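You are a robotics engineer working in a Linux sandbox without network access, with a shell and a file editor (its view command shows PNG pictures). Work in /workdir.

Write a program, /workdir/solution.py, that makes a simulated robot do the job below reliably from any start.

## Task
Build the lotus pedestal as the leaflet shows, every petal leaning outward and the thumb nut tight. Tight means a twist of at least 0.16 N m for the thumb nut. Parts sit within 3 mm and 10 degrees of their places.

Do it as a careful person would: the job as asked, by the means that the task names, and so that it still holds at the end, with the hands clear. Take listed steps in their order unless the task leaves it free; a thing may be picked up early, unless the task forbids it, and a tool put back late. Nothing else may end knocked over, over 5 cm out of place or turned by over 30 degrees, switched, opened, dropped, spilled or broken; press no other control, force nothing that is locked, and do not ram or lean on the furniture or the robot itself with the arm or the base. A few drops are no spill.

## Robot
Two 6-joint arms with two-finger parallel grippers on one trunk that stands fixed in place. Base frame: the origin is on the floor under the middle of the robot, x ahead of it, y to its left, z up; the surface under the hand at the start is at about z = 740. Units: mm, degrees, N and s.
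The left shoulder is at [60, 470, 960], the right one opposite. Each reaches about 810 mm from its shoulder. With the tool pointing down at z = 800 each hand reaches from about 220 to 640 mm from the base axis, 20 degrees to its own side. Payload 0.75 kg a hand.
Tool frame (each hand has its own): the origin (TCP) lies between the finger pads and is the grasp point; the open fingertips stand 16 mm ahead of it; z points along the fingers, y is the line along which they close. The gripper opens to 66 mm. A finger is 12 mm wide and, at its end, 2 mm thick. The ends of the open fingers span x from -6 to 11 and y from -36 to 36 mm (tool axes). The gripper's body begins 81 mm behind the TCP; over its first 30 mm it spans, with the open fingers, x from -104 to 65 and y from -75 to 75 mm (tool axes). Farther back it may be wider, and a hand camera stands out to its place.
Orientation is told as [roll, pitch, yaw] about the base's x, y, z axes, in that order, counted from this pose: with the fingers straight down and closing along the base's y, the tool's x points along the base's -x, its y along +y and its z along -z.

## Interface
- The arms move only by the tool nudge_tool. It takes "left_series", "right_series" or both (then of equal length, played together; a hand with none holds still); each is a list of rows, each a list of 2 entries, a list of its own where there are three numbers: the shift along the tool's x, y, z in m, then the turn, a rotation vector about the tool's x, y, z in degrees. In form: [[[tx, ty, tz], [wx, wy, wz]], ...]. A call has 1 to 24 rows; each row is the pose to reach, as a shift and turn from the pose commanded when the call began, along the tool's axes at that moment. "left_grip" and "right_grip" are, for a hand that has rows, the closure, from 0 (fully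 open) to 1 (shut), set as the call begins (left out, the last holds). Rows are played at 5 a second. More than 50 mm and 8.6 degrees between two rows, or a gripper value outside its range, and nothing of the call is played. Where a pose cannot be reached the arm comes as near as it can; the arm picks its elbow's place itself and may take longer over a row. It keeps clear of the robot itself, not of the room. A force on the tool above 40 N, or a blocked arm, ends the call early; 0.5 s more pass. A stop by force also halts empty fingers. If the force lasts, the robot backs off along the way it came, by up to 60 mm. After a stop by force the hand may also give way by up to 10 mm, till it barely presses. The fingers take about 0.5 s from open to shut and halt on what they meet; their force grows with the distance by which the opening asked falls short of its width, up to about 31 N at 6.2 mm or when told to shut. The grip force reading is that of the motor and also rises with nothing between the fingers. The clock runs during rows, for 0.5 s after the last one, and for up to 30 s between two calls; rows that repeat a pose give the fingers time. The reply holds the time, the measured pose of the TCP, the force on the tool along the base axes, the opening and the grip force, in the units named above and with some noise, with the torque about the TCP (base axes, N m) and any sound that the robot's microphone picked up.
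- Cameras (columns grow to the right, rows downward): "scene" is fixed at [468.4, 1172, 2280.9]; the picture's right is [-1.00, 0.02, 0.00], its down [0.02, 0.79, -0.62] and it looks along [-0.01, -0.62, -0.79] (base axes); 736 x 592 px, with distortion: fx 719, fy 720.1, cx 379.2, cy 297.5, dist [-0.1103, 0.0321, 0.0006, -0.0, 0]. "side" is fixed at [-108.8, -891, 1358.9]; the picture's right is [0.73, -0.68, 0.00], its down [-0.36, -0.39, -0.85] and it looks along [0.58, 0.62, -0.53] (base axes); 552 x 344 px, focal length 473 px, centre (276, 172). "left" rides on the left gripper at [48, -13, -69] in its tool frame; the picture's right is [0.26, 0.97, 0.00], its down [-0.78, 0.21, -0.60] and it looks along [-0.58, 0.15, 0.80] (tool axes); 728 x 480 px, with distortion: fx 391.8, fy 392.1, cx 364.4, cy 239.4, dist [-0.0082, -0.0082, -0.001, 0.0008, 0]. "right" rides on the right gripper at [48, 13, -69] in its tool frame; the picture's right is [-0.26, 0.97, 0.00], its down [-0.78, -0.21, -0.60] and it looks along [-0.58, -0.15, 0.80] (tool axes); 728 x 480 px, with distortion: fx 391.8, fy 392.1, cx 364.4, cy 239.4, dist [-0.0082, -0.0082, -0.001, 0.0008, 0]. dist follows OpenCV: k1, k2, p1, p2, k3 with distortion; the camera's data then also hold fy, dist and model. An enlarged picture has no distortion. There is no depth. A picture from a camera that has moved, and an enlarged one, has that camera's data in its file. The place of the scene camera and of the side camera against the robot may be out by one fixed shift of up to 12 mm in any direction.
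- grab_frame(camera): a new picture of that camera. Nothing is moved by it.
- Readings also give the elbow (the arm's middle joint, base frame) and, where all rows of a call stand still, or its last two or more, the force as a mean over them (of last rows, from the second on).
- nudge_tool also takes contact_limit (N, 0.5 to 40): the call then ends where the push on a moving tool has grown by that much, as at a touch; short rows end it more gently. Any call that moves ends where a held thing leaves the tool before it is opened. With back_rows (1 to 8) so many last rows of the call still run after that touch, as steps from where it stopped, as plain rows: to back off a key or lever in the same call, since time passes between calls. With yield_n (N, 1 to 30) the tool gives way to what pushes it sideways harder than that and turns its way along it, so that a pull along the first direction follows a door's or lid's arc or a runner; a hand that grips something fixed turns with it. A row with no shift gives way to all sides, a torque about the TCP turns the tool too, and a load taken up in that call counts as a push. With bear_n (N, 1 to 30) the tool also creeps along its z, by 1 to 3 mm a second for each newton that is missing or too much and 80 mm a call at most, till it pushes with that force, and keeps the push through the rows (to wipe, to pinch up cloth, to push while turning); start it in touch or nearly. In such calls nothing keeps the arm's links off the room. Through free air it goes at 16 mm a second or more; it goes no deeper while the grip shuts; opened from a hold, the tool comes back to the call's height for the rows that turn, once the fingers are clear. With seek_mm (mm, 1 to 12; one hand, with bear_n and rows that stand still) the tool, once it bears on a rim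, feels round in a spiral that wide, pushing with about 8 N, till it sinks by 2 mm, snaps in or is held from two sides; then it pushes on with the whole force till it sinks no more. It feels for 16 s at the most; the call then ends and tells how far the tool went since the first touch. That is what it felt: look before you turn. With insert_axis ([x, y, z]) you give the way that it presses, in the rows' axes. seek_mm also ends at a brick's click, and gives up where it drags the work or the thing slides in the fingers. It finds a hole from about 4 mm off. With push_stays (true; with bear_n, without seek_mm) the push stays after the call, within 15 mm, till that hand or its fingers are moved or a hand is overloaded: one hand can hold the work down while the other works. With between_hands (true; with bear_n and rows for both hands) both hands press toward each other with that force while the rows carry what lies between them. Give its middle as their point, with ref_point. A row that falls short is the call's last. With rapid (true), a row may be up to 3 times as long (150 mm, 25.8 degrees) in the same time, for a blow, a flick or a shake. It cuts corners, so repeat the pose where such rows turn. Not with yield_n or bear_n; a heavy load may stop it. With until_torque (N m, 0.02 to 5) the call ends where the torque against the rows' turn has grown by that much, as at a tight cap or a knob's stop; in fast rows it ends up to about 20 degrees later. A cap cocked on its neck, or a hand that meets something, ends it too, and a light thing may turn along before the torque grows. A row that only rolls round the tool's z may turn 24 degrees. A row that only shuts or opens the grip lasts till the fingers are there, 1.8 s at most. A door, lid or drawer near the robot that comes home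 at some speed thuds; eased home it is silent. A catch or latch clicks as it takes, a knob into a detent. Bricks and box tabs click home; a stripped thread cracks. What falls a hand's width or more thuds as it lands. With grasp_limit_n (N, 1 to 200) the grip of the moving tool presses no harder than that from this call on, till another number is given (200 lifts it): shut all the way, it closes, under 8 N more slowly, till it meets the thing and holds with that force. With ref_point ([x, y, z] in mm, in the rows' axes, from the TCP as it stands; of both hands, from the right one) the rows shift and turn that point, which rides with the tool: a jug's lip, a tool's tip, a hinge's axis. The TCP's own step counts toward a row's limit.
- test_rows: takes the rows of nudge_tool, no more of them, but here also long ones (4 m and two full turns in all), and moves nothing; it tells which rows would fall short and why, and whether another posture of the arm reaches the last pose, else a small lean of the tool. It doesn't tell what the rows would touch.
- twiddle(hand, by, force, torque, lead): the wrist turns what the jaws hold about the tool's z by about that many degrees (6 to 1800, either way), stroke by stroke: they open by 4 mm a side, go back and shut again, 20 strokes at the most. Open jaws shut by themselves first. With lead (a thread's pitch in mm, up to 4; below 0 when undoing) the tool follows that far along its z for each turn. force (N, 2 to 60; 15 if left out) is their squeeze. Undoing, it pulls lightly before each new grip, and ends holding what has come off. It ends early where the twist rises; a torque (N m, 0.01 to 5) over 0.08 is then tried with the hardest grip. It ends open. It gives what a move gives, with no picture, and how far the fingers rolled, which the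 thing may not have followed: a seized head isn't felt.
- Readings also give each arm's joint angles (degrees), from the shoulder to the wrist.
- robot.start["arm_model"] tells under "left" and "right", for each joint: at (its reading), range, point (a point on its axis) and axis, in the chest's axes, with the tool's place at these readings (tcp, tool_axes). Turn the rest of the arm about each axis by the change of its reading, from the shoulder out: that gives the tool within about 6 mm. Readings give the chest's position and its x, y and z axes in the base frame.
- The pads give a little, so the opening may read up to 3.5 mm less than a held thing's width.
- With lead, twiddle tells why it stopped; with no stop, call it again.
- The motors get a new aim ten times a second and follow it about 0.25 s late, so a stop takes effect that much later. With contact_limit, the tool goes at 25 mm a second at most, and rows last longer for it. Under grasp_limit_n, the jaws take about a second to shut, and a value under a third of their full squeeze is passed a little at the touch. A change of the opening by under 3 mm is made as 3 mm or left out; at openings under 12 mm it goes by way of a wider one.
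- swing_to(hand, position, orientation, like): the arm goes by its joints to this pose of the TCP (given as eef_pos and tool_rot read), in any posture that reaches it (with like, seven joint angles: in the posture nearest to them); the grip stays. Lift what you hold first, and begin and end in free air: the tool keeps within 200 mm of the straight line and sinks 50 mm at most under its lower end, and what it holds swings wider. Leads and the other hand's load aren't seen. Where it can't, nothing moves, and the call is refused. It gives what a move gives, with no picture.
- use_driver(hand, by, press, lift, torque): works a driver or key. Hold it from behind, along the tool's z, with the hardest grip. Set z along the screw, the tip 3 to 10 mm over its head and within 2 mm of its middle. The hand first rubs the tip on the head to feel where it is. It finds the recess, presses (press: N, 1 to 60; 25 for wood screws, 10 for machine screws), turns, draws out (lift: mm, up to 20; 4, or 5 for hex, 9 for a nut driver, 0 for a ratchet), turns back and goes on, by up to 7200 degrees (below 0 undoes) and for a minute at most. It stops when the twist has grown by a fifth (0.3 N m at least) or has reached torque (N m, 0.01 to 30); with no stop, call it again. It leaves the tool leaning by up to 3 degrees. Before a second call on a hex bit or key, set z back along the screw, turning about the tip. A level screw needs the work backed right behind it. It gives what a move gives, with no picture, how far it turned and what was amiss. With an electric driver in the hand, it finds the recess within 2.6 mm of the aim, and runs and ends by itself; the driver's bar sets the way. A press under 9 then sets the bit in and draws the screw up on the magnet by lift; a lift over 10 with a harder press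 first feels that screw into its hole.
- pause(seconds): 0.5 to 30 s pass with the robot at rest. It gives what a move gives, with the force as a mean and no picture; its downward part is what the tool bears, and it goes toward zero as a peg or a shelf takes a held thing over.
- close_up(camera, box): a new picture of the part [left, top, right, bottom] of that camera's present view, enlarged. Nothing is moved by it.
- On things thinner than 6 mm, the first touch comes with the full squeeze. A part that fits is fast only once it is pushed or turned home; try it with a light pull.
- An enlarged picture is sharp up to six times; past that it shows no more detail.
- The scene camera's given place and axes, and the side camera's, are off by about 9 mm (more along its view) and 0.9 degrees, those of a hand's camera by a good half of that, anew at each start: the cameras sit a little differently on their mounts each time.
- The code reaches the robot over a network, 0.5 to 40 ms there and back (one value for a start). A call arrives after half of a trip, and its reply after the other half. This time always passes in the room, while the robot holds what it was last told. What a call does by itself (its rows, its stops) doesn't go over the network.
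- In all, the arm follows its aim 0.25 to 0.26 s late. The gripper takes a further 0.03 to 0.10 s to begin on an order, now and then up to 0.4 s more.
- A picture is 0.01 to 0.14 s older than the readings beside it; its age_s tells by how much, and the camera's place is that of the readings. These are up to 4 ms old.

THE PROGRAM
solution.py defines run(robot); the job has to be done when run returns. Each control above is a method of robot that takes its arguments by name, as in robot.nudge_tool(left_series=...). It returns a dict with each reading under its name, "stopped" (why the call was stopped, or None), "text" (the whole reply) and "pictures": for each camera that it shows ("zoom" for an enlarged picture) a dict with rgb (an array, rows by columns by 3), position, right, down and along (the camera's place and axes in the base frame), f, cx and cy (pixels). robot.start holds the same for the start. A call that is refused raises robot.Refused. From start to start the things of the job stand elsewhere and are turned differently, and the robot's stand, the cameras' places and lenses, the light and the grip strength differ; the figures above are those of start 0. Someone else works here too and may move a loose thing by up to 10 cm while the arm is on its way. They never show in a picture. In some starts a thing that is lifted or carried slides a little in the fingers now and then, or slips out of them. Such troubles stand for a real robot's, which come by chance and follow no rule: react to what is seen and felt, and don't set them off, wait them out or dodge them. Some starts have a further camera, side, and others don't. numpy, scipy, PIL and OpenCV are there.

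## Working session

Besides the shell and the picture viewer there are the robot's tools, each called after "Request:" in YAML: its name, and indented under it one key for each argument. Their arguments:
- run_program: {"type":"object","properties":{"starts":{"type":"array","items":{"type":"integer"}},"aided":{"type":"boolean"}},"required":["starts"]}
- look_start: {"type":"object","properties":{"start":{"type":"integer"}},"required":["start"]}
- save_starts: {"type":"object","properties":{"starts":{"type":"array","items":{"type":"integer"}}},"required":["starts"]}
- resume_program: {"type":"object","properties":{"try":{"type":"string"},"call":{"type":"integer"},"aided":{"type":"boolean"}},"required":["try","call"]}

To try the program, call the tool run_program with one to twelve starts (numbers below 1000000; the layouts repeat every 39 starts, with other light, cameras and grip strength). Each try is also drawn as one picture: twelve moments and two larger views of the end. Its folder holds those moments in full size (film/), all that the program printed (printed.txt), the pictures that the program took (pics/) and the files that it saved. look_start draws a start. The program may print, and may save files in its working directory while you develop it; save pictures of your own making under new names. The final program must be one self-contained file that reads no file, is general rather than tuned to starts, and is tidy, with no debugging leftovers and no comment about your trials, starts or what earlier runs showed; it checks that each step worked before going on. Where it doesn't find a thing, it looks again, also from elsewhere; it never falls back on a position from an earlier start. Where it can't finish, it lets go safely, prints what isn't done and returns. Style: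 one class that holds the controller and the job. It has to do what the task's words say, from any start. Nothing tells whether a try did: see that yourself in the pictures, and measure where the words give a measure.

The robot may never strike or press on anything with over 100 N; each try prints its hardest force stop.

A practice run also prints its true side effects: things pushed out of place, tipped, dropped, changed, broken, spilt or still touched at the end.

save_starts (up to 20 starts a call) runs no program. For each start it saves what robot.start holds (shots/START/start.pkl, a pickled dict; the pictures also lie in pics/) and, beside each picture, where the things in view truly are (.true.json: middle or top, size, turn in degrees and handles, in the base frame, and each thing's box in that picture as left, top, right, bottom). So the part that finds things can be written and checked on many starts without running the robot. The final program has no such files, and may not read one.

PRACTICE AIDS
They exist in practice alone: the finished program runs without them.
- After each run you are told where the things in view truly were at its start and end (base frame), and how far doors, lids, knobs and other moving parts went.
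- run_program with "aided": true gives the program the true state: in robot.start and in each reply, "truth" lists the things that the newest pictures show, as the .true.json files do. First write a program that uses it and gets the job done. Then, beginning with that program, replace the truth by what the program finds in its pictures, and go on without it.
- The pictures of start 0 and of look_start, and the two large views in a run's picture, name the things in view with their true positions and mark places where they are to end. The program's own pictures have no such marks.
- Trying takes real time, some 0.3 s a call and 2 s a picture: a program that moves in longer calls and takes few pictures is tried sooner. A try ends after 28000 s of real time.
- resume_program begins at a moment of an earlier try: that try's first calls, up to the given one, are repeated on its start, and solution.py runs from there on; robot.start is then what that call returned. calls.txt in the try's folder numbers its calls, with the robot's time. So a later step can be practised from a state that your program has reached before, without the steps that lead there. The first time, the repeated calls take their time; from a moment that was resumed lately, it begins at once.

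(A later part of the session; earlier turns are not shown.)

```bash
cd /workdir && awk 'length>125 {print FILENAME":"FNR": "length}' src/*.py; awk 'length>120' src/*.py | wc -l; cat w/build.sh w/lint.py; grep -n "#" src/i_handle.py src/j_stack.py src/k_petal.py src/l_nut.py; grep -n '"""' src/i_handle.py src/j_stack.py src/k_petal.py src/l_nut.py | cut -c1-170
```

```text
src/c_parts.py:92: 129
src/f_control.py:169: 126
src/h_find.py:86: 126
src/i_handle.py:66: 126
src/j_stack.py:14: 127
src/j_stack.py:77: 127
src/k_petal.py:207: 127
src/l_nut.py:54: 128
src/l_nut.py:118: 127
43
#!/bin/bash
# build.sh experiment.py
cd /workdir; cat src/[a-z]_*.py w/tail.py $1 > solution.py; python3 -m py_compile solution.py
import ast,builtins,glob,re,dis,types
S=''.join(open(f).read() for f in sorted(glob.glob('/workdir/src/[a-z]_*.py'))); ns={}; code=compile(S,'all','exec'); exec(code,ns)
def walk(c):
    yield c
    for k in c.co_consts:
        if isinstance(k,types.CodeType): yield from walk(k)
used={i.argval for c in walk(code) for i in dis.get_instructions(c) if i.opname in('LOAD_GLOBAL','LOAD_NAME')}
print('undefined',[n for n in used if n not in ns and not hasattr(builtins,n)]); print('unused',[n for n in ns if n not in used and n[:2]!='__'])
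attrs=set(re.findall(r'self\.(\w+)',S)); meth={k for k in vars(ns['LotusBuilder']) if k[:2]!='__'}; init=set(re.findall(r'self\.(\w+)',S[S.index('def __init__'):S.index('def take_in')]))
print('self?',attrs-meth-init,'unused methods',meth-attrs)
for c in walk(code):
    loads={x for i in dis.get_instructions(c) if i.opname.startswith(('LOAD_FAST','STORE_FAST_LOAD','LOAD_DEREF','LOAD_CLOSURE')) for x in (i.argval if isinstance(i.argval,tuple) else [i.argval])}
    un=[v for v in c.co_varnames if v not in loads and v not in('_','self','.0') and v not in c.co_cellvars]
    if un: print('unused locals',c.co_name,un)
print('long',sum(len(l)>125 for l in S.split('\n')),'lines',S.count('\n'))
src/i_handle.py:1:    # ------------------------------------------------------------ picking up and laying down
src/j_stack.py:1:    # ------------------------------------------------------------ the base and its post
src/k_petal.py:1:    # ------------------------------------------------------------ petals
src/l_nut.py:2:    # ------------------------------------------------------------ the thumb nut
src/i_handle.py:4:        """Looks at a loose thing and its neighbours from near by; the thing as it is now."""
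src/i_handle.py:27:        """Weighs what is known of a thing against a new search for it in the views."""
src/i_handle.py:44:        """Those grasps of a thing for which there is reach and room, about the cheapest first."""
src/i_handle.py:57:        """Looks once more from close by, grips the thing and lifts it clear."""
src/i_handle.py:84:        """Draws a gripped petal out of its slot. If it jams there and lifts the rack, it is put back."""
src/i_handle.py:101:        """Moves the tool away by the first of the ways, each a list of shifts, that is in reach."""
src/i_handle.py:111:        """Opens the jaws and draws the hand back, along the fingers unless told otherwise."""
src/i_handle.py:118:        """Learns from the views how the part sits in the jaws; tells how well they bear it out."""
src/i_handle.py:141:        """Places on the table that are easy to reach, as (cost, point); open ones cost less."""
src/i_handle.py:151:        """Puts what the hand holds on a free place, as near to its usual attitude as the hold allows."""
src/i_handle.py:178:        """How far points on the table lie from its front and side edges."""
src/i_handle.py:183:        """Straight strokes of the fingertips that would leave a thing easier to grip, the best first.
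src/i_handle.py:186:        """
src/i_handle.py:213:        """The first of the strokes at a thing that the shut fingertips can make, with the tool's poses; or None."""
src/i_handle.py:246:        """Pushes a thing over the table with the shut fingertips; on a long stroke it is likely to be left behind."""
src/i_handle.py:260:        """Pushes a rack that far along its own x, by an edge's middle or a little toward a flank; False if it can't."""
src/i_handle.py:277:        """Draws a rack that hems a thing in a little toward the robot; False if there is none or it has to stay."""
src/i_handle.py:287:        """Pushes a rack that was drawn forward back to where it stood."""
src/j_stack.py:8:        """The base with all that is built onto it, as one kind of thing."""
src/j_stack.py:12:        """Takes a free hand to where it has the whole base in view, out of the other's way."""
src/j_stack.py:24:        """Close views of points, from well apart, as many as make two with the earlier ones."""
src/j_stack.py:40:        """Brings the base's pose up to date from where the arm watches it, and seeks it if it was moved."""
src/j_stack.py:56:        """Corrects a view's camera so that it sees built things where they are known to be.
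src/j_stack.py:59:        """
src/j_stack.py:74:        """The best way to lower a part so held over the post, or None."""
src/j_stack.py:92:        """The grasp with which a round part is best put on the post; else any, to lay it down better or to turn it over."""
src/j_stack.py:111:        """Holds the part just over the post, and measures it against the post with both cameras."""
src/j_stack.py:127:        """Lowers the tool to the pose, swaying where it is held up; tells how far above it stays."""
src/j_stack.py:143:        """Lowers the held round part over the post, down to its seat."""
src/j_stack.py:166:        """Takes a part for built in, if the watching hand sees it on its seat."""
src/j_stack.py:179:        """The width and height at which the base is gripped: by its post, until the seed pod hides that."""
src/j_stack.py:184:        """Lifts the base a little, or slides it, to the target; False if the arm can't."""
src/j_stack.py:219:        """Looks from close by, and shuts the jaws on the base's handle."""
src/j_stack.py:232:        """The nearest free place for the base at which the right hand can stand upright over its post."""
src/j_stack.py:246:        """Brings the base to a handy place and turns it by yaw, with the right hand if that is free."""
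src/k_petal.py:4:        """The seats on the base of the slots that are still free."""
src/k_petal.py:9:        """The best free slot for a petal so held, or None if that costs more than most."""
src/k_petal.py:20:        """Turns the base, if need be, until a free slot faces the arm."""
src/k_petal.py:32:        """The final grasps by which the other hand can take a part that the arm holds so, with that gap between them."""
src/k_petal.py:47:        """The best of these grasps of a thing, with the ease of handing it over counted in; or None."""
src/k_petal.py:58:        """By its faces if the petal stands free; else by its rims or from the side, in a tight spot with a lean."""
src/k_petal.py:69:        """Yields poses at which the arm may hold its load out, each with the grasp by which the other hand takes it."""
src/k_petal.py:95:        """Passes a part to the other hand, which takes it in a final grasp; each try at another place."""
src/k_petal.py:121:        """Sets the petal that the arm holds by its faces into a slot, while the other hand watches."""
src/k_petal.py:148:        """Whether the watching hand plainly sees that the petal slid up in the jaws rather than into its slot."""
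src/k_petal.py:160:        """Dips the held part's tip at a mouth and round about it; the offset at which it sank that deep, or None.
src/k_petal.py:163:        """
src/k_petal.py:184:        """Measures the ring's turn on the post, and the held petal against it; the slot's seat as it is seen."""
src/k_petal.py:205:        """How a petal down in this slot fits the views, whatever its colour there."""
src/k_petal.py:216:        """Takes a petal for built in, if the watching hand or a new count finds it down in its slot."""
src/k_petal.py:227:        """Looks at the rings from two sides, and puts right which slots hold a petal."""
src/l_nut.py:5:        """Lowers the held nut over the stud's tip, down to the thread."""
src/l_nut.py:29:        """Whether both hands see the held nut upright and well down on the stud."""
src/l_nut.py:40:        """The hand's angle about its own axis; it grows in the sense that tightens."""
src/l_nut.py:44:        """The pose of the tool upright at the place with the hand at that angle, or None if that is out of reach."""
src/l_nut.py:50:        """Turns the upright hand to that angle. Rolling shakes the other joints loose, so their friction isn't led."""
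src/l_nut.py:58:        """Measures where the base stands and how far down the stud the nut is."""
src/l_nut.py:72:        """Brings the open, upright hand round the nut at that angle; tells where the tool then stands.
src/l_nut.py:75:        """
src/l_nut.py:93:        """Lifts an empty hand that is about the stud clear of it."""
src/l_nut.py:98:        """Turns the nut down the stud stroke by stroke, and tightens it."""
src/l_nut.py:126:        """Turns the gripped nut by degrees, bearing down so that the base stays; False if it still runs free."""
```

```bash
cd /workdir && cat src/[a-z]_*.py > /tmp/before.py && awk 'length>120 {print FILENAME":"FNR":"$0}' src/*.py | sed 's/^src\///'
```

```text
c_parts.py:92:    return Record(name=name, tint=warmth, count=1, slots=slots, size=(124, width), height=17.5, shape=make_shape(plank, *mouths),
c_parts.py:141:    sections = [(-78, -17, 19, 7.5, 26.5), (-50, -26, 31, 6.8, 25.5), (-35, -20.5, 22, 5.3, 22), (16, -1.5, 9.3, 0, 1.8)]
d_vision.py:273:                  share=shares.max(), support=float(shares ** 2 @ [check.support for check in checks] / (shares ** 2).sum()))
d_zpush.py:15:    gaps = np.min([distances(*body, cells) for body in obstacles], axis=0).reshape(221, 221, -1).min(2).astype(np.float32)
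f_control.py:169:        """Glides to a pose low over the table; tells by how much it had to be raised for the fingertips not to bear on it."""
f_control.py:217:        bodies = self.fixtures + [(thing.kind.solid, thing.pose) for thing in self.things if not is_one_of(thing, spare)]
g_calib.py:47:            found.pose = found.pose @ turn(Z * 60 * round(wrap(bearing(guess[:2, 0]) - bearing(found.pose[:2, 0])) / 60))
g_calib.py:66:                    guess = self.solve_calibration(sightings, sighting[0].pose @ sighting[1] if guess is None else guess)
h_find.py:22:            self.things.append(Record(kind=found.kind, pose=found.pose, seat=seat, failures=0, home=found.pose, drawn=False))
h_find.py:81:        cells = np.dstack(np.meshgrid(steps[0] - self.table_size[0], steps[1] - self.table_size[1] / 2, 8, indexing="ij"))
h_find.py:86:            seen = inside(view, pixels) & (np.linalg.norm(cells - view.pose[:3, 3], axis=2) < 2.2 * (view.pose[2, 3] - TABLE))
h_find.py:195:        views = [view for arm in arms or self.arms.values() for view in self.survey(arm, 45 * np.sin(2.4 * self.searches))]
i_handle.py:22:        near = [other for other in self.all_of(thing.kind) if other.seat is None and norm(middle_of(other) - middle) < 40]
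i_handle.py:66:        pose = (upright(thing.pose[:3, 3], bearing(thing.pose[:2, 0])) if stands(thing) else thing.pose) @ inverse(grasp.hold)
i_handle.py:81:            self.measure_load(arm, [self.look(arm, corners_of(kind, self.tool(arm) @ arm.load.hold))], [3, 3, 3, 6, 6, 6])
i_handle.py:92:            resting, *hanging = [fit_across([view], rack.kind, pose, [3, 3, 1.5, 1.5, 1.5, 3], self.shapes([rack]) + held)
i_handle.py:124:            slips = [turn(axis * angle) for axis in (X, Y) for angle in (-28, -13, 13, 28)] + [shift(Z * 7), shift(Z * 14)]
i_handle.py:146:        costs = np.clip(1 - room / 50, 0, 9) ** 2 * 3 + np.clip(1 - edge / 90, 0, 9) ** 2 * 5 + ((span - 440) / 130) ** 2
i_handle.py:199:                middles, spins, jams = pushed(thing, touched, fixed, tips + miss * (tips[:, 1:2] - tips[:, :1]), friction)
i_handle.py:210:        return sorted((stroke for stroke in found if stroke.worth > 2 - thing.failures), key=lambda stroke: -stroke.worth)
i_handle.py:241:                if self.room_for(arm, descent, 0, obstacles) > margin and self.room_for(arm, stroke.poses, 0, fixed) > 1:
i_handle.py:268:        strokes = [Record(path=np.array([start, start + way * (abs(length) + 5)]), change=np.r_[way * abs(length), 0, 0, 0])
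j_stack.py:14:        wishes = [(abs(aside) / 30 + abs(rise - 38) / 20 + abs(distance - 370) / 50, toward + aside * arm.side, rise, distance)
j_stack.py:77:        options = [Record(cost=0.0, seat=seat, pose=self.base.pose @ shift(Z * (POST_TOP + 14 - level)) @ seat @ inverse(hold))
j_stack.py:92:        """The grasp with which a round part is best put on the post; else any, to lay it down better or to turn it over."""
j_stack.py:134:            around = [moved(press, np.r_[heading(angle) * radius, 0, 0, 1.2 * radius * np.sin(np.radians(2 * angle + 40))])
j_stack.py:171:        fits = [fit(view, kind.shape, shift(Z * rise) @ thing.pose, [1, 1, 2, 1, 1, 3], self.shapes([thing]), None, (8, 4))
j_stack.py:189:                   for azimuth in range(30, 390, 60) for tilt in (0, 12, 25, 40) for flip in (0, 180)[:2 if tilt else 1]]
j_stack.py:202:                    or self.room_for(arm, [shift(away * back) @ option.pose for back in (0, 20, 44)], opening, stack) < 1
j_stack.py:208:            self.follow({arm.side: self.line(arm, self.tool(arm), target @ inverse(option.hold)) or route[-1:]}, 5, False)
k_petal.py:25:            asides = np.array([wrap(bearing((self.base.pose @ seat)[:2, 0]) - toward) for seat in self.petal_seats(kind)])
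k_petal.py:32:        """The final grasps by which the other hand can take a part that the arm holds so, with that gap between them."""
k_petal.py:33:        holding, releasing = (self.hand_bodies(arm.side, inverse(hold), min(opening, 66)) for opening in (width, width + 12))
k_petal.py:40:            gap = self.clearance(self.hand_bodies(-arm.side, inverse(grasp.hold), grasp.width), releasing, gap, table=False)
k_petal.py:89:            if (option.place not in offered and self.room_for(arm, [offer, offer @ shift(-Z * 55)], 66, obstacles, 20) >= 20
k_petal.py:136:        seat = self.sight_slot(need(self.side_views(watcher, points, shown), "can't get a look at the slot"), arm, way.seat)
k_petal.py:150:        view = self.look(watcher, np.vstack([corners_of(kind, pose), corners_of(kind.ring, self.built(kind.ring)[0].pose)]))
k_petal.py:207:        found = fit_across(views, plain, self.base.pose @ seat @ turn(Y * 3), [1, 1, 2, 2, 4, 2], [*self.shapes(), *others], 3)
l_nut.py:11:        ways = self.ranked(arm, [Record(cost=0.0, seat=seat, pose=shift(Z * 16) @ self.base.pose @ seat @ inverse(load.hold))
l_nut.py:54:        rows += list(np.linspace(aim, np.r_[aim[:5], -arm.side * angle], 2 + int(abs(angle - self.wrist(arm, aim)) / step))[1:])
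l_nut.py:99:        arm = min(self.arms.values(), key=lambda arm: norm(shoulder_of(arm.side) - self.base.pose[:3, 3]) + 25 * arm.side)
l_nut.py:118:                seated = seated or not self.roll(arm, place - Z * 4, STROKE - 20, step, until_torque=0.14) or arm.moment > 0.11
m_job.py:125:        print("Not done: " + ", ".join(undone) if undone else f"The pedestal is built; the nut took {self.twist:.2f} N m.")
```

```bash
cd /workdir && cat src/i_handle.py src/j_stack.py
```

```text
    # ------------------------------------------------------------ picking up and laying down

    def inspect(self, arm, thing):
        """Looks at a loose thing and its neighbours from near by; the thing as it is now."""
        middle, views = middle_of(thing), []
        toward = self.azimuth_of(arm, middle)
        wishes = [((75 - rise) / 30 + abs(aside) / 100 + distance / 150, toward + aside, rise, distance)
                  for rise in (75, 62, 50, 40) for aside in (0, 40, -40, 90, -90, 180) for distance in (190, 240, 300)]
        points = carry(thing.pose, thing.kind.solid.dots[::6])
        views.append(need(self.look_at(arm, points, wishes, [thing]), f"can't get a look at the {thing.kind.name}"))
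        if self.track_racks(views) and thing.failures % 2 == 0:
            self.look_over()
            need(False, "a rack has been moved")
        self.review(views, middle, 70)
        if thing.failures or not (is_one_of(thing, self.things) and lies_level(thing)):
            first = unit(views[0].pose[:3, 3] - middle)
            wishes = [(abs(angle_between(first, heading(toward + aside, rise)) - 40) / 10 + distance / 150,
                       toward + aside, rise, distance) for rise in (85, 70, 55, 40) for aside in range(-180, 180, 30)
                      for distance in (190, 250)]
            views += filter(None, [self.look_at(arm, points, wishes, [thing])])
            thing = self.identify_afresh(thing, views)
        near = [other for other in self.all_of(thing.kind) if other.seat is None and norm(middle_of(other) - middle) < 40]
        self.mirages += [] if near else [(thing.kind, middle)]
        return min(need(near, f"the {thing.kind.name} isn't where it was"), key=lambda t: norm(middle_of(t) - middle))

    def identify_afresh(self, thing, views):
        """Weighs what is known of a thing against a new search for it in the views."""
        near = [other for other in self.all_of(thing.kind)
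                if other.seat is None and norm(middle_of(other) - middle_of(thing)) < 30]
        if near:
            thing = min(near, key=lambda other: norm(middle_of(other) - middle_of(thing)))
            self.forget(thing)
        found = [identify(order, project(order[0], middle_of(thing)), [thing.kind], self.shapes(), self.possible)
                 for order in (views, views[::-1])[:len(views)]]
        kept = fit_across(views, thing.kind, thing.pose, [4, 4, 4, 7, 7, 7], self.shapes())
        best = max(filter(None, [kept, *found]), key=lambda match: match.support + 0.02 * lies_level(match))
        if best.support > 0.55 and (self.missing([thing.kind]) or best.support > 0.75 and self.possible(best)):
            thing.pose = best.pose
            self.things.append(thing)
        self.discover(views)
        return thing

    def clear_grasps(self, arm, thing, grasps, most=400):
        """Those grasps of a thing for which there is reach and room, about the cheapest first."""
        others, body = self.obstacles(arm, [thing]), [(thing.kind.solid, thing.pose)]
        others = [other for other in others if gap_between(other, body[0], 420) < 420 or other[0] is WALL_SOLID]
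        for grasp in grasps:
            grasp.pose, grasp.opening = thing.pose @ inverse(grasp.hold), min(grasp.width + 2 * grasp.spare, 66)
        for grasp in self.ranked(arm, grasps)[:most]:
            poses = [grasp.pose @ shift(-Z * back) for back in (0, 12, 26)]
            grasp.room = self.room_for(arm, poses, grasp.opening, others)
            if grasp.room > 0.5 and self.room_for(arm, [grasp.pose @ shift(-Z * STAND_OFF)], 66, others + body) > 3:
                grasp.cost += (1 - grasp.room / 10) ** 2 * 1.5
                yield grasp

    def take(self, arm, thing, grasp):
        """Looks once more from close by, grips the thing and lifts it clear."""
        kind, name = thing.kind, thing.kind.name
        need(self.bring(arm, grasp.pose @ shift(-Z * STAND_OFF), width=66), f"no way to the {name}")
        view = self.look(arm, corners_of(kind, thing.pose), 12)
        found = fit_across([view], kind, thing.pose, slack_of(thing), self.shapes([thing]))
        if found.share > 0.25 and found.support > 0.5:
            thing.pose = found.pose
        else:
            need(found.share < 0.25 or thing.failures % 2, f"the {name} isn't where it was")
        pose = (upright(thing.pose[:3, 3], bearing(thing.pose[:2, 0])) if stands(thing) else thing.pose) @ inverse(grasp.hold)
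        need(self.glide(arm, pose @ shift(-Z * 13), width=grasp.opening), f"can't reach the {name}")
        self.settle(arm, pose @ shift(-Z * 13), tolerance=1.3, tries=2)
        pose = shift(Z * self.touch_down(arm, pose)) @ pose
        self.settle(arm, pose, tolerance=1.2, tries=1)
        if not all(grasp.least < self.grip(arm, 0, force) < grasp.width + 3 for force in grasp.forces):
            self.let_go(arm, grasp.opening)
            need(False, f"the grip on the {name} failed")
        self.forget(thing)
        arm.load = Record(kind=kind, hold=grasp.hold, width=arm.width, final=grasp.final, tries=0)
        if stands(thing):
            self.unplug(arm, thing, grasp)
        self.draw_back(arm, [Z * 16, Z * 50], [Z * 16, Z * 25 - pose[:3, 2] * 40], [-pose[:3, 2] * 50])
        need(arm.load, f"the {name} slipped")
        if not (grasp.final and is_one_of(kind, PETALS)):
            self.measure_load(arm, [self.look(arm, corners_of(kind, self.tool(arm) @ arm.load.hold))], [3, 3, 3, 6, 6, 6])

    def unplug(self, arm, petal, grasp):
        """Draws a gripped petal out of its slot. If it jams there and lifts the rack, it is put back."""
        rack = min(self.all_of(*RACKS), key=lambda rack: norm(middle_of(rack) - middle_of(petal)), default=None)
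        start = self.tool(arm)
        if rack and self.draw_back(arm, [Z * 8, Z * 20]):
            view, held = self.look(arm), [(petal.kind.shape, self.tool(arm) @ grasp.hold)]
            slot, rise = shift(petal.pose[:3, 3]), shift(Z * (self.tool(arm) - start)[2, 3])
            axis = unit(cross(Z, middle_of(rack) - petal.pose[:3, 3]))
            poses = [rack.pose] + [rise @ slot @ turn(axis * sag) @ inverse(slot) @ rack.pose for sag in (0, 4, 8, 12)]
            resting, *hanging = [fit_across([view], rack.kind, pose, [3, 3, 1.5, 1.5, 1.5, 3], self.shapes([rack]) + held)
                                 for pose in poses]
            if max(found.support for found in hanging) > max(resting.support + 0.1, 0.45):
                self.glide(arm, start, 6, free=False)
                self.let_go(arm, grasp.opening)
                self.things.append(petal)
                need(False, f"the {petal.kind.name} jams in its rack")

    def draw_back(self, arm, *ways, width=None):
        """Moves the tool away by the first of the ways, each a list of shifts, that is in reach."""
        here = self.tool(arm)
        for way in ways:
            poses = [here] + [shift(step) @ here for step in way]
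            lines = [self.line(arm, a, b) for a, b in zip(poses, poses[1:])]
            if all(lines):
                return self.follow({arm.side: sum(lines, [])}, 18, False, width=width)
        return False

    def let_go(self, arm, opening, way=None):
        """Opens the jaws and draws the hand back, along the fingers unless told otherwise."""
        arm.load = None
        self.grip(arm, min(opening, 66))
        way = -self.tool(arm)[:3, 2] if way is None else way
        self.draw_back(arm, [way * 55], [way * 25, way * 35 + 30 * Z], [way * 25])

    def measure_load(self, arm, views, slack):
        """Learns from the views how the part sits in the jaws; tells how well they bear it out."""
        load = need(arm.load, "a part slipped from the jaws")
        expected, shapes = self.tool(arm) @ load.hold, self.shapes()
        found = fit_across(views, load.kind, expected, slack, shapes)
        if found.support < 0.68:
            pivot = self.tool(arm) @ shift(TIP)
            slips = [turn(axis * angle) for axis in (X, Y) for angle in (-28, -13, 13, 28)] + [shift(Z * 7), shift(Z * 14)]
            poses = [pivot @ slip @ inverse(pivot) @ expected for slip in slips]
            if is_one_of(load.kind, PETALS) and not load.final:
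                poses.append(expected @ load.kind.blade @ turn(Z * 180) @ inverse(load.kind.blade))

            def in_the_jaws(match):
                pads = carry(pivot, [[0, 0, -3], [0, 0, -10]])
                return match.length > 0.6 * found.length and distances(load.kind.solid, match.pose, pads).min() < 4

            guesses = [(load.kind, pose, [5, 5, 5, 9, 9, 9]) for pose in poses]
            slipped = best_match(views, guesses, 8, shapes, in_the_jaws, len(poses))
            found = slipped if slipped and slipped.support > max(found.support + 0.1, 0.6) else found
        if found.support > 0.5:
            load.hold = inverse(self.tool(arm)) @ found.pose
        return found.support

    def free_places(self, arm, radius):
        """Places on the table that are easy to reach, as (cost, point); open ones cost less."""
        places = np.array([[x, y * arm.side, TABLE + 6] for x in range(300, 660, 20) for y in range(150, 640, 20)])
        room = np.min([distances(*body, places) for body in self.obstacles()], axis=0) - radius
        edge = self.edge_room(places) - radius
        span = np.linalg.norm((places - shoulder_of(arm.side))[:, :2], axis=1)
        costs = np.clip(1 - room / 50, 0, 9) ** 2 * 3 + np.clip(1 - edge / 90, 0, 9) ** 2 * 5 + ((span - 440) / 130) ** 2
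        costs += 6 * ((room < 4) | (edge < 25))
        return [(costs[k], places[k]) for k in np.argsort(costs) if room[k] > -12 and edge[k] > 5]

    def lay_down(self, arm):
        """Puts what the hand holds on a free place, as near to its usual attitude as the hold allows."""
        load = arm.load
        kind, obstacles = load.kind, self.obstacles(arm)
        usual = usual_attitudes(kind)[0]
        tool = usual @ inverse(load.hold)
        steepness = angle_between(tool[:3, 2], -Z)
        axis = unit(cross(tool[:3, 2], -Z) + 1e-6 * X)
        leans = {max(steepness - most, 0) for most in (180, 50, 35, 15, 0)}
        for lean in sorted(leans, key=lambda lean: min(lean, 200 - lean)):
            attitude = rested(kind, turn(axis * lean) @ usual, TABLE + 1)
            attitude = shift(-carry(attitude, kind.solid.middle) * [1, 1, 0]) @ attitude
            options = [Record(cost=cost, part=upright(place * [1, 1, 0], yaw) @ attitude)
                       for cost, place in self.free_places(arm, kind.solid.radius)[:60:3] for yaw in range(0, 360, 20)]
            for option in options:
                option.pose = option.part @ inverse(load.hold)
            for option in self.ranked(arm, options)[:60]:
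                for height in (0, 2, 5):
                    pose = shift(Z * height) @ option.pose
                    if (self.room_for(arm, [pose], min(load.width + 16, 66), obstacles) > 3
                            and self.travel(arm, shift(Z * 35) @ pose)):
                        need(arm.load, f"the {kind.name} slipped")
                        self.glide(arm, pose, 12, free=False)
                        self.let_go(arm, load.width + 16)
                        return self.add(Record(kind=kind, pose=option.part))
        need(False, f"there is no place to lay the {kind.name} down")

    def edge_room(self, points):
        """How far points on the table lie from its front and side edges."""
        local = carry(inverse(self.table), points)
        return np.minimum(local[..., 0] + self.table_size[0], self.table_size[1] / 2 - np.abs(local[..., 1]))

    def strokes(self, arm, thing):
        """Straight strokes of the fingertips that would leave a thing easier to grip, the best first.

        They push it at its foot, or catch what stands up highest, such as a petal's shoulder.
        """
        corners = corners_of(thing.kind, thing.pose)
        level = TABLE + (corners[:, 2].min() > TABLE + 13) * RACKS[0].height
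        origin = np.r_[middle_of(thing)[:2], level + 8]
        lower = [other for other in self.all_of(*RACKS) if level > TABLE]
        loose = [other for other in self.all_of(*LOOSE) if other.seat is None]
        fixed, low = (room_map(self.obstacles(spare=lower + spare), origin) for spare in (loose, [thing]))
        high = room_map(self.obstacles(spare=self.all_of(*RACKS) + loose), origin, (70, 130, 190))
        found = []
        for height in (level + 1.5, corners[:, 2].max() - 4.2)[:1 + is_one_of(thing.kind, PETALS)]:
            touched = flat(corners[corners[:, 2] > height + 1.5])
            tips, worth = sweeps(touched, 5.5 * thing.failures), 0
            for friction, miss in ((0.3, 0.5j), (0.7, -0.5j)):
                middles, spins, jams = pushed(thing, touched, fixed, tips + miss * (tips[:, 1:2] - tips[:, :1]), friction)
                near_edge = 90 - self.edge_room(np.dstack([middles.real, middles.imag, 0 * spins]))
                worth += (ease_of_grip(thing, middles, spins, low, high, shoulder_of(arm.side))
                          - np.maximum([4 * jams - 4, near_edge / 3, 15 - low(middles)], 0).sum(0)) / 2
            worth -= worth[:, :1] + np.arange(tips.shape[1]) / 20
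            worth[(np.minimum.accumulate(fixed(tips), axis=1) < 5) | (low(tips[:, :1]) < 8)] = -np.inf
            worth[np.abs(middles - middles[:, :1]) + 25 * np.abs(spins) < 14] = -np.inf
            for row, end in {pair for most in (8, 11, 18, 46) for pair in enumerate(worth[:, :most].argmax(1))}:
                slid, path = middles[row, end] - flat(origin), tips[row, :end + 1]
                found.append(Record(worth=worth[row, end], path=np.c_[path.real, path.imag, np.full(end + 1, height)],
                                    change=np.array([slid.real, slid.imag, 0, 0, 0, np.degrees(spins[row, end])])))
        return sorted((stroke for stroke in found if stroke.worth > 2 - thing.failures), key=lambda stroke: -stroke.worth)

    def plan_push(self, arm, thing, strokes, margin=0.5):
        """The first of the strokes at a thing that the shut fingertips can make, with the tool's poses; or None."""
        obstacles = self.obstacles(arm)
        fixed = self.obstacles(arm, [thing] + [other for other in self.all_of(*LOOSE) if other.seat is None])
        toward = self.azimuth_of(arm, middle_of(thing))
        styles = [Record(cost=(tilt / 40) ** 2 + abs(aside) / 60 + abs(roll) / 60,
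                         hold=hub_hold((0, 0), toward + aside, tilt, flip + roll))
                  for tilt in (10, 22, 31, 37, 42, 45, 48) for flip in (0, 180) for roll in (0, 20, -20)
                  for aside in range(-60, 61, 15 if tilt < 40 else 12)]
        for style in styles:
            style.pose = shift(middle_of(thing) + 30 * heading(toward)) @ inverse(style.hold)
        styles = need(self.ranked(arm, styles), f"the {thing.kind.name} is out of reach")
        costs = np.array([style.cost for style in styles])
        dots = np.vstack([-Z * HAND] + [PALM_SOLIDS[arm.side].dots[::5] - Z * back for back in (0, 40)])
< truncated lines 226-310 >
...lf.other(arm).load and self.park(self.other(arm)):
            view = self.look_at(arm, points, wishes, self.built(), frame_points)
        return need(view, "can't get a look at the base")

    def side_views(self, arm, points, frame_points, earlier=()):
        """Close views of points, from well apart, as many as make two with the earlier ones."""
        target, views = points.mean(0), list(earlier)
        toward = self.azimuth_of(arm, target)
        for _ in range(2 - len(earlier)):
            taken = [(view.pose[:3, 3] - target) * [1, 1, 0] for view in views]
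            wishes = [(abs(rise - 35) / 50 + distance / 120 + (not taken) * (abs(aside) < 30) * 0.4
                       + sum(max(60 - angle_between(eye, heading(toward + aside)), 0) / 12 for eye in taken),
                       toward + aside, rise, distance)
                      for aside in range(-75, 91, 15) for rise in (22, 35, 50) for distance in (170, 220)]
            views += filter(None, [self.look_at(arm, points, wishes, frame_points=frame_points)])
        return views[len(earlier):]

    def base_frame(self):
        return carry(self.base.pose, np.vstack([circle(95, 0, 8), circle(60, POST_TOP + 30, 8)]))

    def locate_base(self, arm, view=None):
        """Brings the base's pose up to date from where the arm watches it, and seeks it if it was moved."""
        whole, others = self.assembly(), self.shapes(self.built())
        holder = self.other(arm)
        others += [(holder.load.kind.shape, self.tool(holder) @ holder.load.hold)] if holder.load else []
        view = view or self.look(arm, self.base_frame())
        found = fit_across([view], whole, self.base.pose, [5, 5, 1.5, 0.4, 0.4, 4], others)
        if found.support < 0.62:
            guesses = [(whole, self.base.pose @ turn(Z * yaw), ON_A_LEVEL) for yaw in range(-180, 180, 6)]
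            wide = self.look(arm)
            sought = best_match([wide], guesses if self.built(*PETALS) else guesses[25:35], 130, [], tried=8)
            found = sought if sought and sought.support > found.support + 0.05 else found
            need(found.support > 0.5, "the base isn't to be seen")
        self.put_base(upright([*found.pose[:2, 3], TABLE], bearing(found.pose[:2, 0])))
        return view

    def true_view(self, view, things, others=()):
        """Corrects a view's camera so that it sees built things where they are known to be.

        Petals have play in their slots, so they count only where too little else shows.
        """
        rigid = [thing for thing in things if not is_one_of(thing.kind, PETALS)]
        for chosen, reach in ((rigid, 0), (things, 0), (rigid, 10)):
            whole = Record(shape=joined([(thing.kind.shape, thing.seat) for thing in chosen]), tint=None)
            middle = shift(carry(self.base.pose, whole.shape.points).mean(0) * [0, 0, 1] - Z * TABLE)
            whole.shape = joined([(whole.shape, inverse(middle))])
            pose, screens = self.base.pose @ middle, [*self.shapes(chosen), *others]
            guess = slide(view, whole.shape, pose, reach, screens)[0] if reach else pose
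            found = fit_across([view], whole, guess, [3, 3, 2.5, 0.5, 0.5, 1.5], screens)
            if found.support > 0.5:
                view.pose, view.error = pose @ inverse(found.pose) @ view.pose, 0.35
                break
        return found.support

    def threading(self, arm, kind, hold, width):
        """The best way to lower a part so held over the post, or None."""
        level, obstacles = LEVELS[kind.name], self.obstacles()
        seats = [upright(Z * level, yaw) for yaw in range(0, 360, 60 if kind.period == 60 else 12)]
        options = [Record(cost=0.0, seat=seat, pose=self.base.pose @ shift(Z * (POST_TOP + 14 - level)) @ seat @ inverse(hold))
                   for seat in seats]
        best = None
        for option in self.ranked(arm, options)[:7]:
            seated = self.base.pose @ option.seat @ inverse(hold)
            for option.drop in (0, 6, 12, 20):
                poses = [shift(Z * (option.drop + rise)) @ seated for rise in (0, 15, 35)]
                room = self.room_for(arm, poses, min(width + 10, 66), obstacles)
                if room > 1.5:
                    option.cost += option.drop / 5 + (1 - room / 10) ** 2 + self.strain(arm, self.reach(arm, poses[0]))
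                    best = option if best is None or option.cost < best.cost else best
                    break
        return best

    def plan_hub_grasp(self, arm, thing):
        """The grasp with which a round part is best put on the post; else any, to lay it down better or to turn it over."""
        by_style = {}
        for tilt in (0, 15, 25, 35, 45, 52):
            for flip in (0, 180):
                grasps = hub_grasps(thing.kind, tilt, flip)
                clear = list(islice(self.clear_grasps(arm, thing, grasps), 4))
                if clear:
                    by_style[tilt, flip] = min(clear, key=lambda grasp: grasp.cost)
        for (tilt, _), grasp in by_style.items():
            if thing.kind is NUT:
                grasp.cost += tilt
            else:
                way = self.threading(arm, thing.kind, grasp.hold, grasp.width)
                grasp.cost += way.cost + (tilt / 60) ** 2 if way else 20 + tilt / 20
        if not by_style and thing.pose[2, 2] < 0.3:
            return self.plan_passing(arm, thing, upturned_grasps(thing.kind))
        return min(by_style.values(), key=lambda grasp: grasp.cost, default=None)

    def aim_over_post(self, arm, way):
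        """Holds the part just over the post, and measures it against the post with both cameras."""
        load, watcher = arm.load, self.other(arm)
        hover = shift(Z * (POST_TOP + 14 - way.seat[2, 3])) @ self.base.pose @ way.seat
        need(self.bring(arm, hover @ inverse(load.hold)), "no way to the post")
        need(arm.load, f"the {load.kind.name} slipped")
        part = self.tool(arm) @ load.hold
        top = np.vstack([corners_of(load.kind, part), carry(self.base.pose, circle(45, POST_TOP - 90, 6))])
        views = [self.watch(watcher, top), self.look(arm, top)]
        seen = [self.true_view(view, self.built(), [(load.kind.shape, part)]) for view in views]
        if min(seen) < 0.5 and load.kind is NUT:
            views += self.side_views(watcher, carry(self.base.pose, circle(3, POST_TOP, 6)), top, views[:1])
            seen += [self.true_view(view, self.built(), [(load.kind.shape, part)]) for view in views[2:]]
        need(max(seen) > 0.5, "the post isn't where it was")
        need(self.measure_load(arm, views, [3, 3, 3, 4, 4, 4]) > 0.5, f"the {load.kind.name} isn't seen in the jaws")

    def lower(self, arm, pose, pace, sway):
        """Lowers the tool to the pose, swaying where it is held up; tells how far above it stays."""
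        self.glide(arm, shift(-Z * 1.5) @ pose, pace, free=False)
        for radius in sway:
            short = self.tool(arm)[2, 3] - pose[2, 3]
            if short < 2.0 or not arm.load:
                break
            press = shift(Z * max(short - 7, -3)) @ pose
            around = [moved(press, np.r_[heading(angle) * radius, 0, 0, 1.2 * radius * np.sin(np.radians(2 * angle + 40))])
                      for angle in range(0, 361, 45)] + [press]
            route = [joints for joints in (self.reach(arm, place) for place in around) if joints is not None]
            self.follow({arm.side: route or [self.joints(arm)]}, 2 * radius, False)
            if self.tool(arm)[2, 3] - pose[2, 3] < short - 2:
                self.glide(arm, shift(-Z * 2.5) @ pose, pace, free=False)
        return self.tool(arm)[2, 3] - pose[2, 3]

    def put_on_post(self, arm):
        """Lowers the held round part over the post, down to its seat."""
        load, watcher = arm.load, self.other(arm)
        kind, level = load.kind, LEVELS[load.kind.name]
        self.locate_base(watcher, self.watch(watcher))
        way = self.threading(arm, kind, load.hold, load.width)
        if way is None:
            self.lay_down(arm)
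            return self.arrange_base()
        self.aim_over_post(arm, way)
        seated = self.base.pose @ way.seat @ inverse(load.hold)
        over = shift(Z * (POST_TOP - 8 - level)) @ seated
        self.glide(arm, shift(Z * 12) @ over)
        self.settle(arm, shift(Z * 12) @ over, load.hold[:3, 3])
        short = self.lower(arm, shift(Z * max(168 - level, 0)) @ seated, 9, (1.5, 3))
        if short < 4 and level + way.drop < 168:
            short = self.lower(arm, shift(Z * way.drop) @ seated, 14, (1.5, 1.5, 2.5))
        if short > 5 and arm.load and self.tool(arm)[2, 3] - seated[2, 3] > 165 - level:
            self.glide(arm, shift(Z * 25) @ over, 14, free=False)
            need(False, f"the {kind.name} doesn't go over the post")
        self.let_go(arm, load.width + 12)
        self.confirm_seated(watcher, kind, way.seat)

    def confirm_seated(self, watcher, kind, seat):
        """Takes a part for built in, if the watching hand sees it on its seat."""
        view = self.look(watcher, self.base_frame())
        thing = self.add(Record(kind=kind, pose=self.base.pose @ seat), seat)
        self.locate_base(watcher, view)
        self.true_view(view, self.built())
        fits = [fit(view, kind.shape, shift(Z * rise) @ thing.pose, [1, 1, 2, 1, 1, 3], self.shapes([thing]), None, (8, 4))
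                for rise in np.arange(0, POST_TOP - seat[2, 3], 4)]
        found = max(fits, key=lambda match: match.support + 0.1 * (match is fits[0]))
        if found.support < 0.45 or found.pose[2, 3] - thing.pose[2, 3] > 2.5:
            self.forget(thing)
            need(False, f"the {kind.name} isn't on its seat")

    def handle(self):
        """The width and height at which the base is gripped: by its post, until the seed pod hides that."""
        top = self.built(NUT) or self.built(POD)
        return (top[0].kind.grip[0], top[0].seat[2, 3] + top[0].kind.grip[1]) if top else (16, 171)

    def shift_base(self, arm, target):
        """Lifts the base a little, or slides it, to the target; False if the arm can't."""
        obstacles, handle = self.obstacles(arm, self.built()), self.handle()
        lift = 0 if self.built(POD) else 8 if self.base_can_slide(target, obstacles) else 42
        change, opening = step_between(self.base.pose, target), min(handle[0] + 18, 66)
        options = [Record(cost=(tilt / 25) ** 2, hold=hub_hold(handle, azimuth, tilt, flip))
                   for azimuth in range(30, 390, 60) for tilt in (0, 12, 25, 40) for flip in (0, 180)[:2 if tilt else 1]]
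        for option in options:
            option.pose = self.base.pose @ inverse(option.hold)
            end = self.reach(arm, target @ inverse(option.hold))
            option.cost += np.inf if end is None else self.strain(arm, end)
        stack = [(thing.kind.solid, thing.pose) for thing in self.built()]
        for option in self.ranked(arm, options):
            poses = [shift(Z * lift) @ moved(self.base.pose, change * part) @ inverse(option.hold)
                     for part in np.linspace(0, 1, 3 + int(max(norm(change[:3]) / 15, abs(change[5]) / 8)))]
            route = [self.reach(arm, pose) for pose in poses]
            away = unit(Z * 0.3 - option.pose[:3, 2])
            if (option.cost == np.inf or self.room_for(arm, poses, handle[0] + 8, obstacles) < 4
                    or np.abs(np.diff(route, axis=0)).max() > 35
                    or self.room_for(arm, [shift(away * back) @ option.pose for back in (0, 20, 44)], opening, stack) < 1
                    or not self.travel(arm, shift(away * 44) @ option.pose, width=min(opening + 6, 66))):
                continue
            self.grip_base(arm, option.hold, away)
            sag = np.array([0, -1.0, -0.55, 0, 0, 0]) * (lift > 0)
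            self.follow({arm.side: [joints + sag for joints in route]}, 12, False)
            self.follow({arm.side: self.line(arm, self.tool(arm), target @ inverse(option.hold)) or route[-1:]}, 5, False)
            self.put_base(target)
            self.let_go(arm, opening + 2, away)
            return True
        return False

    def base_can_slide(self, target, obstacles):
        return all(self.clearance([(BASE.solid, shift(Z * 4) @ between(self.base.pose, target, part))], obstacles,
                                  5, table=False) >= 4 for part in np.linspace(0, 1, 9))

    def grip_base(self, arm, hold, away):
        """Looks from close by, and shuts the jaws on the base's handle."""
        width, height = self.handle()
        view = self.look(arm, carry(self.base.pose, np.vstack([circle(45, 110, 6), circle(5, POST_TOP, 6)])))
        camera, spot = view.pose, carry(self.base.pose, Z * height)
        need(self.true_view(view, self.built()) > 0.5, "the base isn't where it was")
        pose = shift(carry(camera @ inverse(view.pose), spot) - spot) @ self.base.pose @ inverse(hold)
        self.glide(arm, pose, 16, width=min(width + 18, 66))
        self.settle(arm, pose, tolerance=1.3, tries=2)
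        if not -5 < self.grip(arm, 0) - width < 3.5:
            self.let_go(arm, width + 24, away)
            need(False, "the grip on the base failed")

    def base_place(self):
        """The nearest free place for the base at which the right hand can stand upright over its post."""
        here = self.base.pose[:3, 3]
        places = np.array([here + [x, y, 8] for x in range(-160, 161, 8) for y in range(-240, 241, 8)])
        room = np.min([distances(*body, places) for body in self.obstacles(spare=self.built())], axis=0) - 87
        edge = carry(inverse(self.table), places)[:, 0] + self.table_size[0]
        right, left = (np.linalg.norm((places - shoulder_of(side))[:, :2], axis=1) for side in (-1, 1))
        way = np.linalg.norm((places - here)[:, :2], axis=1)
        spans = ([(right - 515) / 14, (left - 700) / 45] if len(self.built(*PETALS)) == 12 or self.built(POD)
                 else [(right - 535) / 30, (left - 635) / 22])
        faults = [*spans, (88 - edge) / 12, (28 - room) / 14]
        costs = (np.maximum(faults, 0) ** 2).sum(0) + way / 200 + (0.8 + 99 * (room < 5)) * (way > 0)
        return places[costs.argmin()] - 8 * Z

    def arrange_base(self, yaw=0.0):
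        """Brings the base to a handy place and turns it by yaw, with the right hand if that is free."""
        arm = self.arms[1 if self.arms[-1].load else -1]
        watcher = self.other(arm)
        self.locate_base(*([arm, self.watch(arm)] if watcher.load else [watcher, self.watch(watcher)]))
        place = self.base_place()
        for part in (1, 0.5):
            target = between(self.base.pose, upright(place, bearing(self.base.pose[:2, 0]) + yaw), part)
            if norm(step_between(self.base.pose, target)) < 1 or self.shift_base(arm, target):
                return self.locate_base(*([arm, self.watch(arm)] if watcher.load else [watcher]))
        need(False, "the base can't be moved")
```

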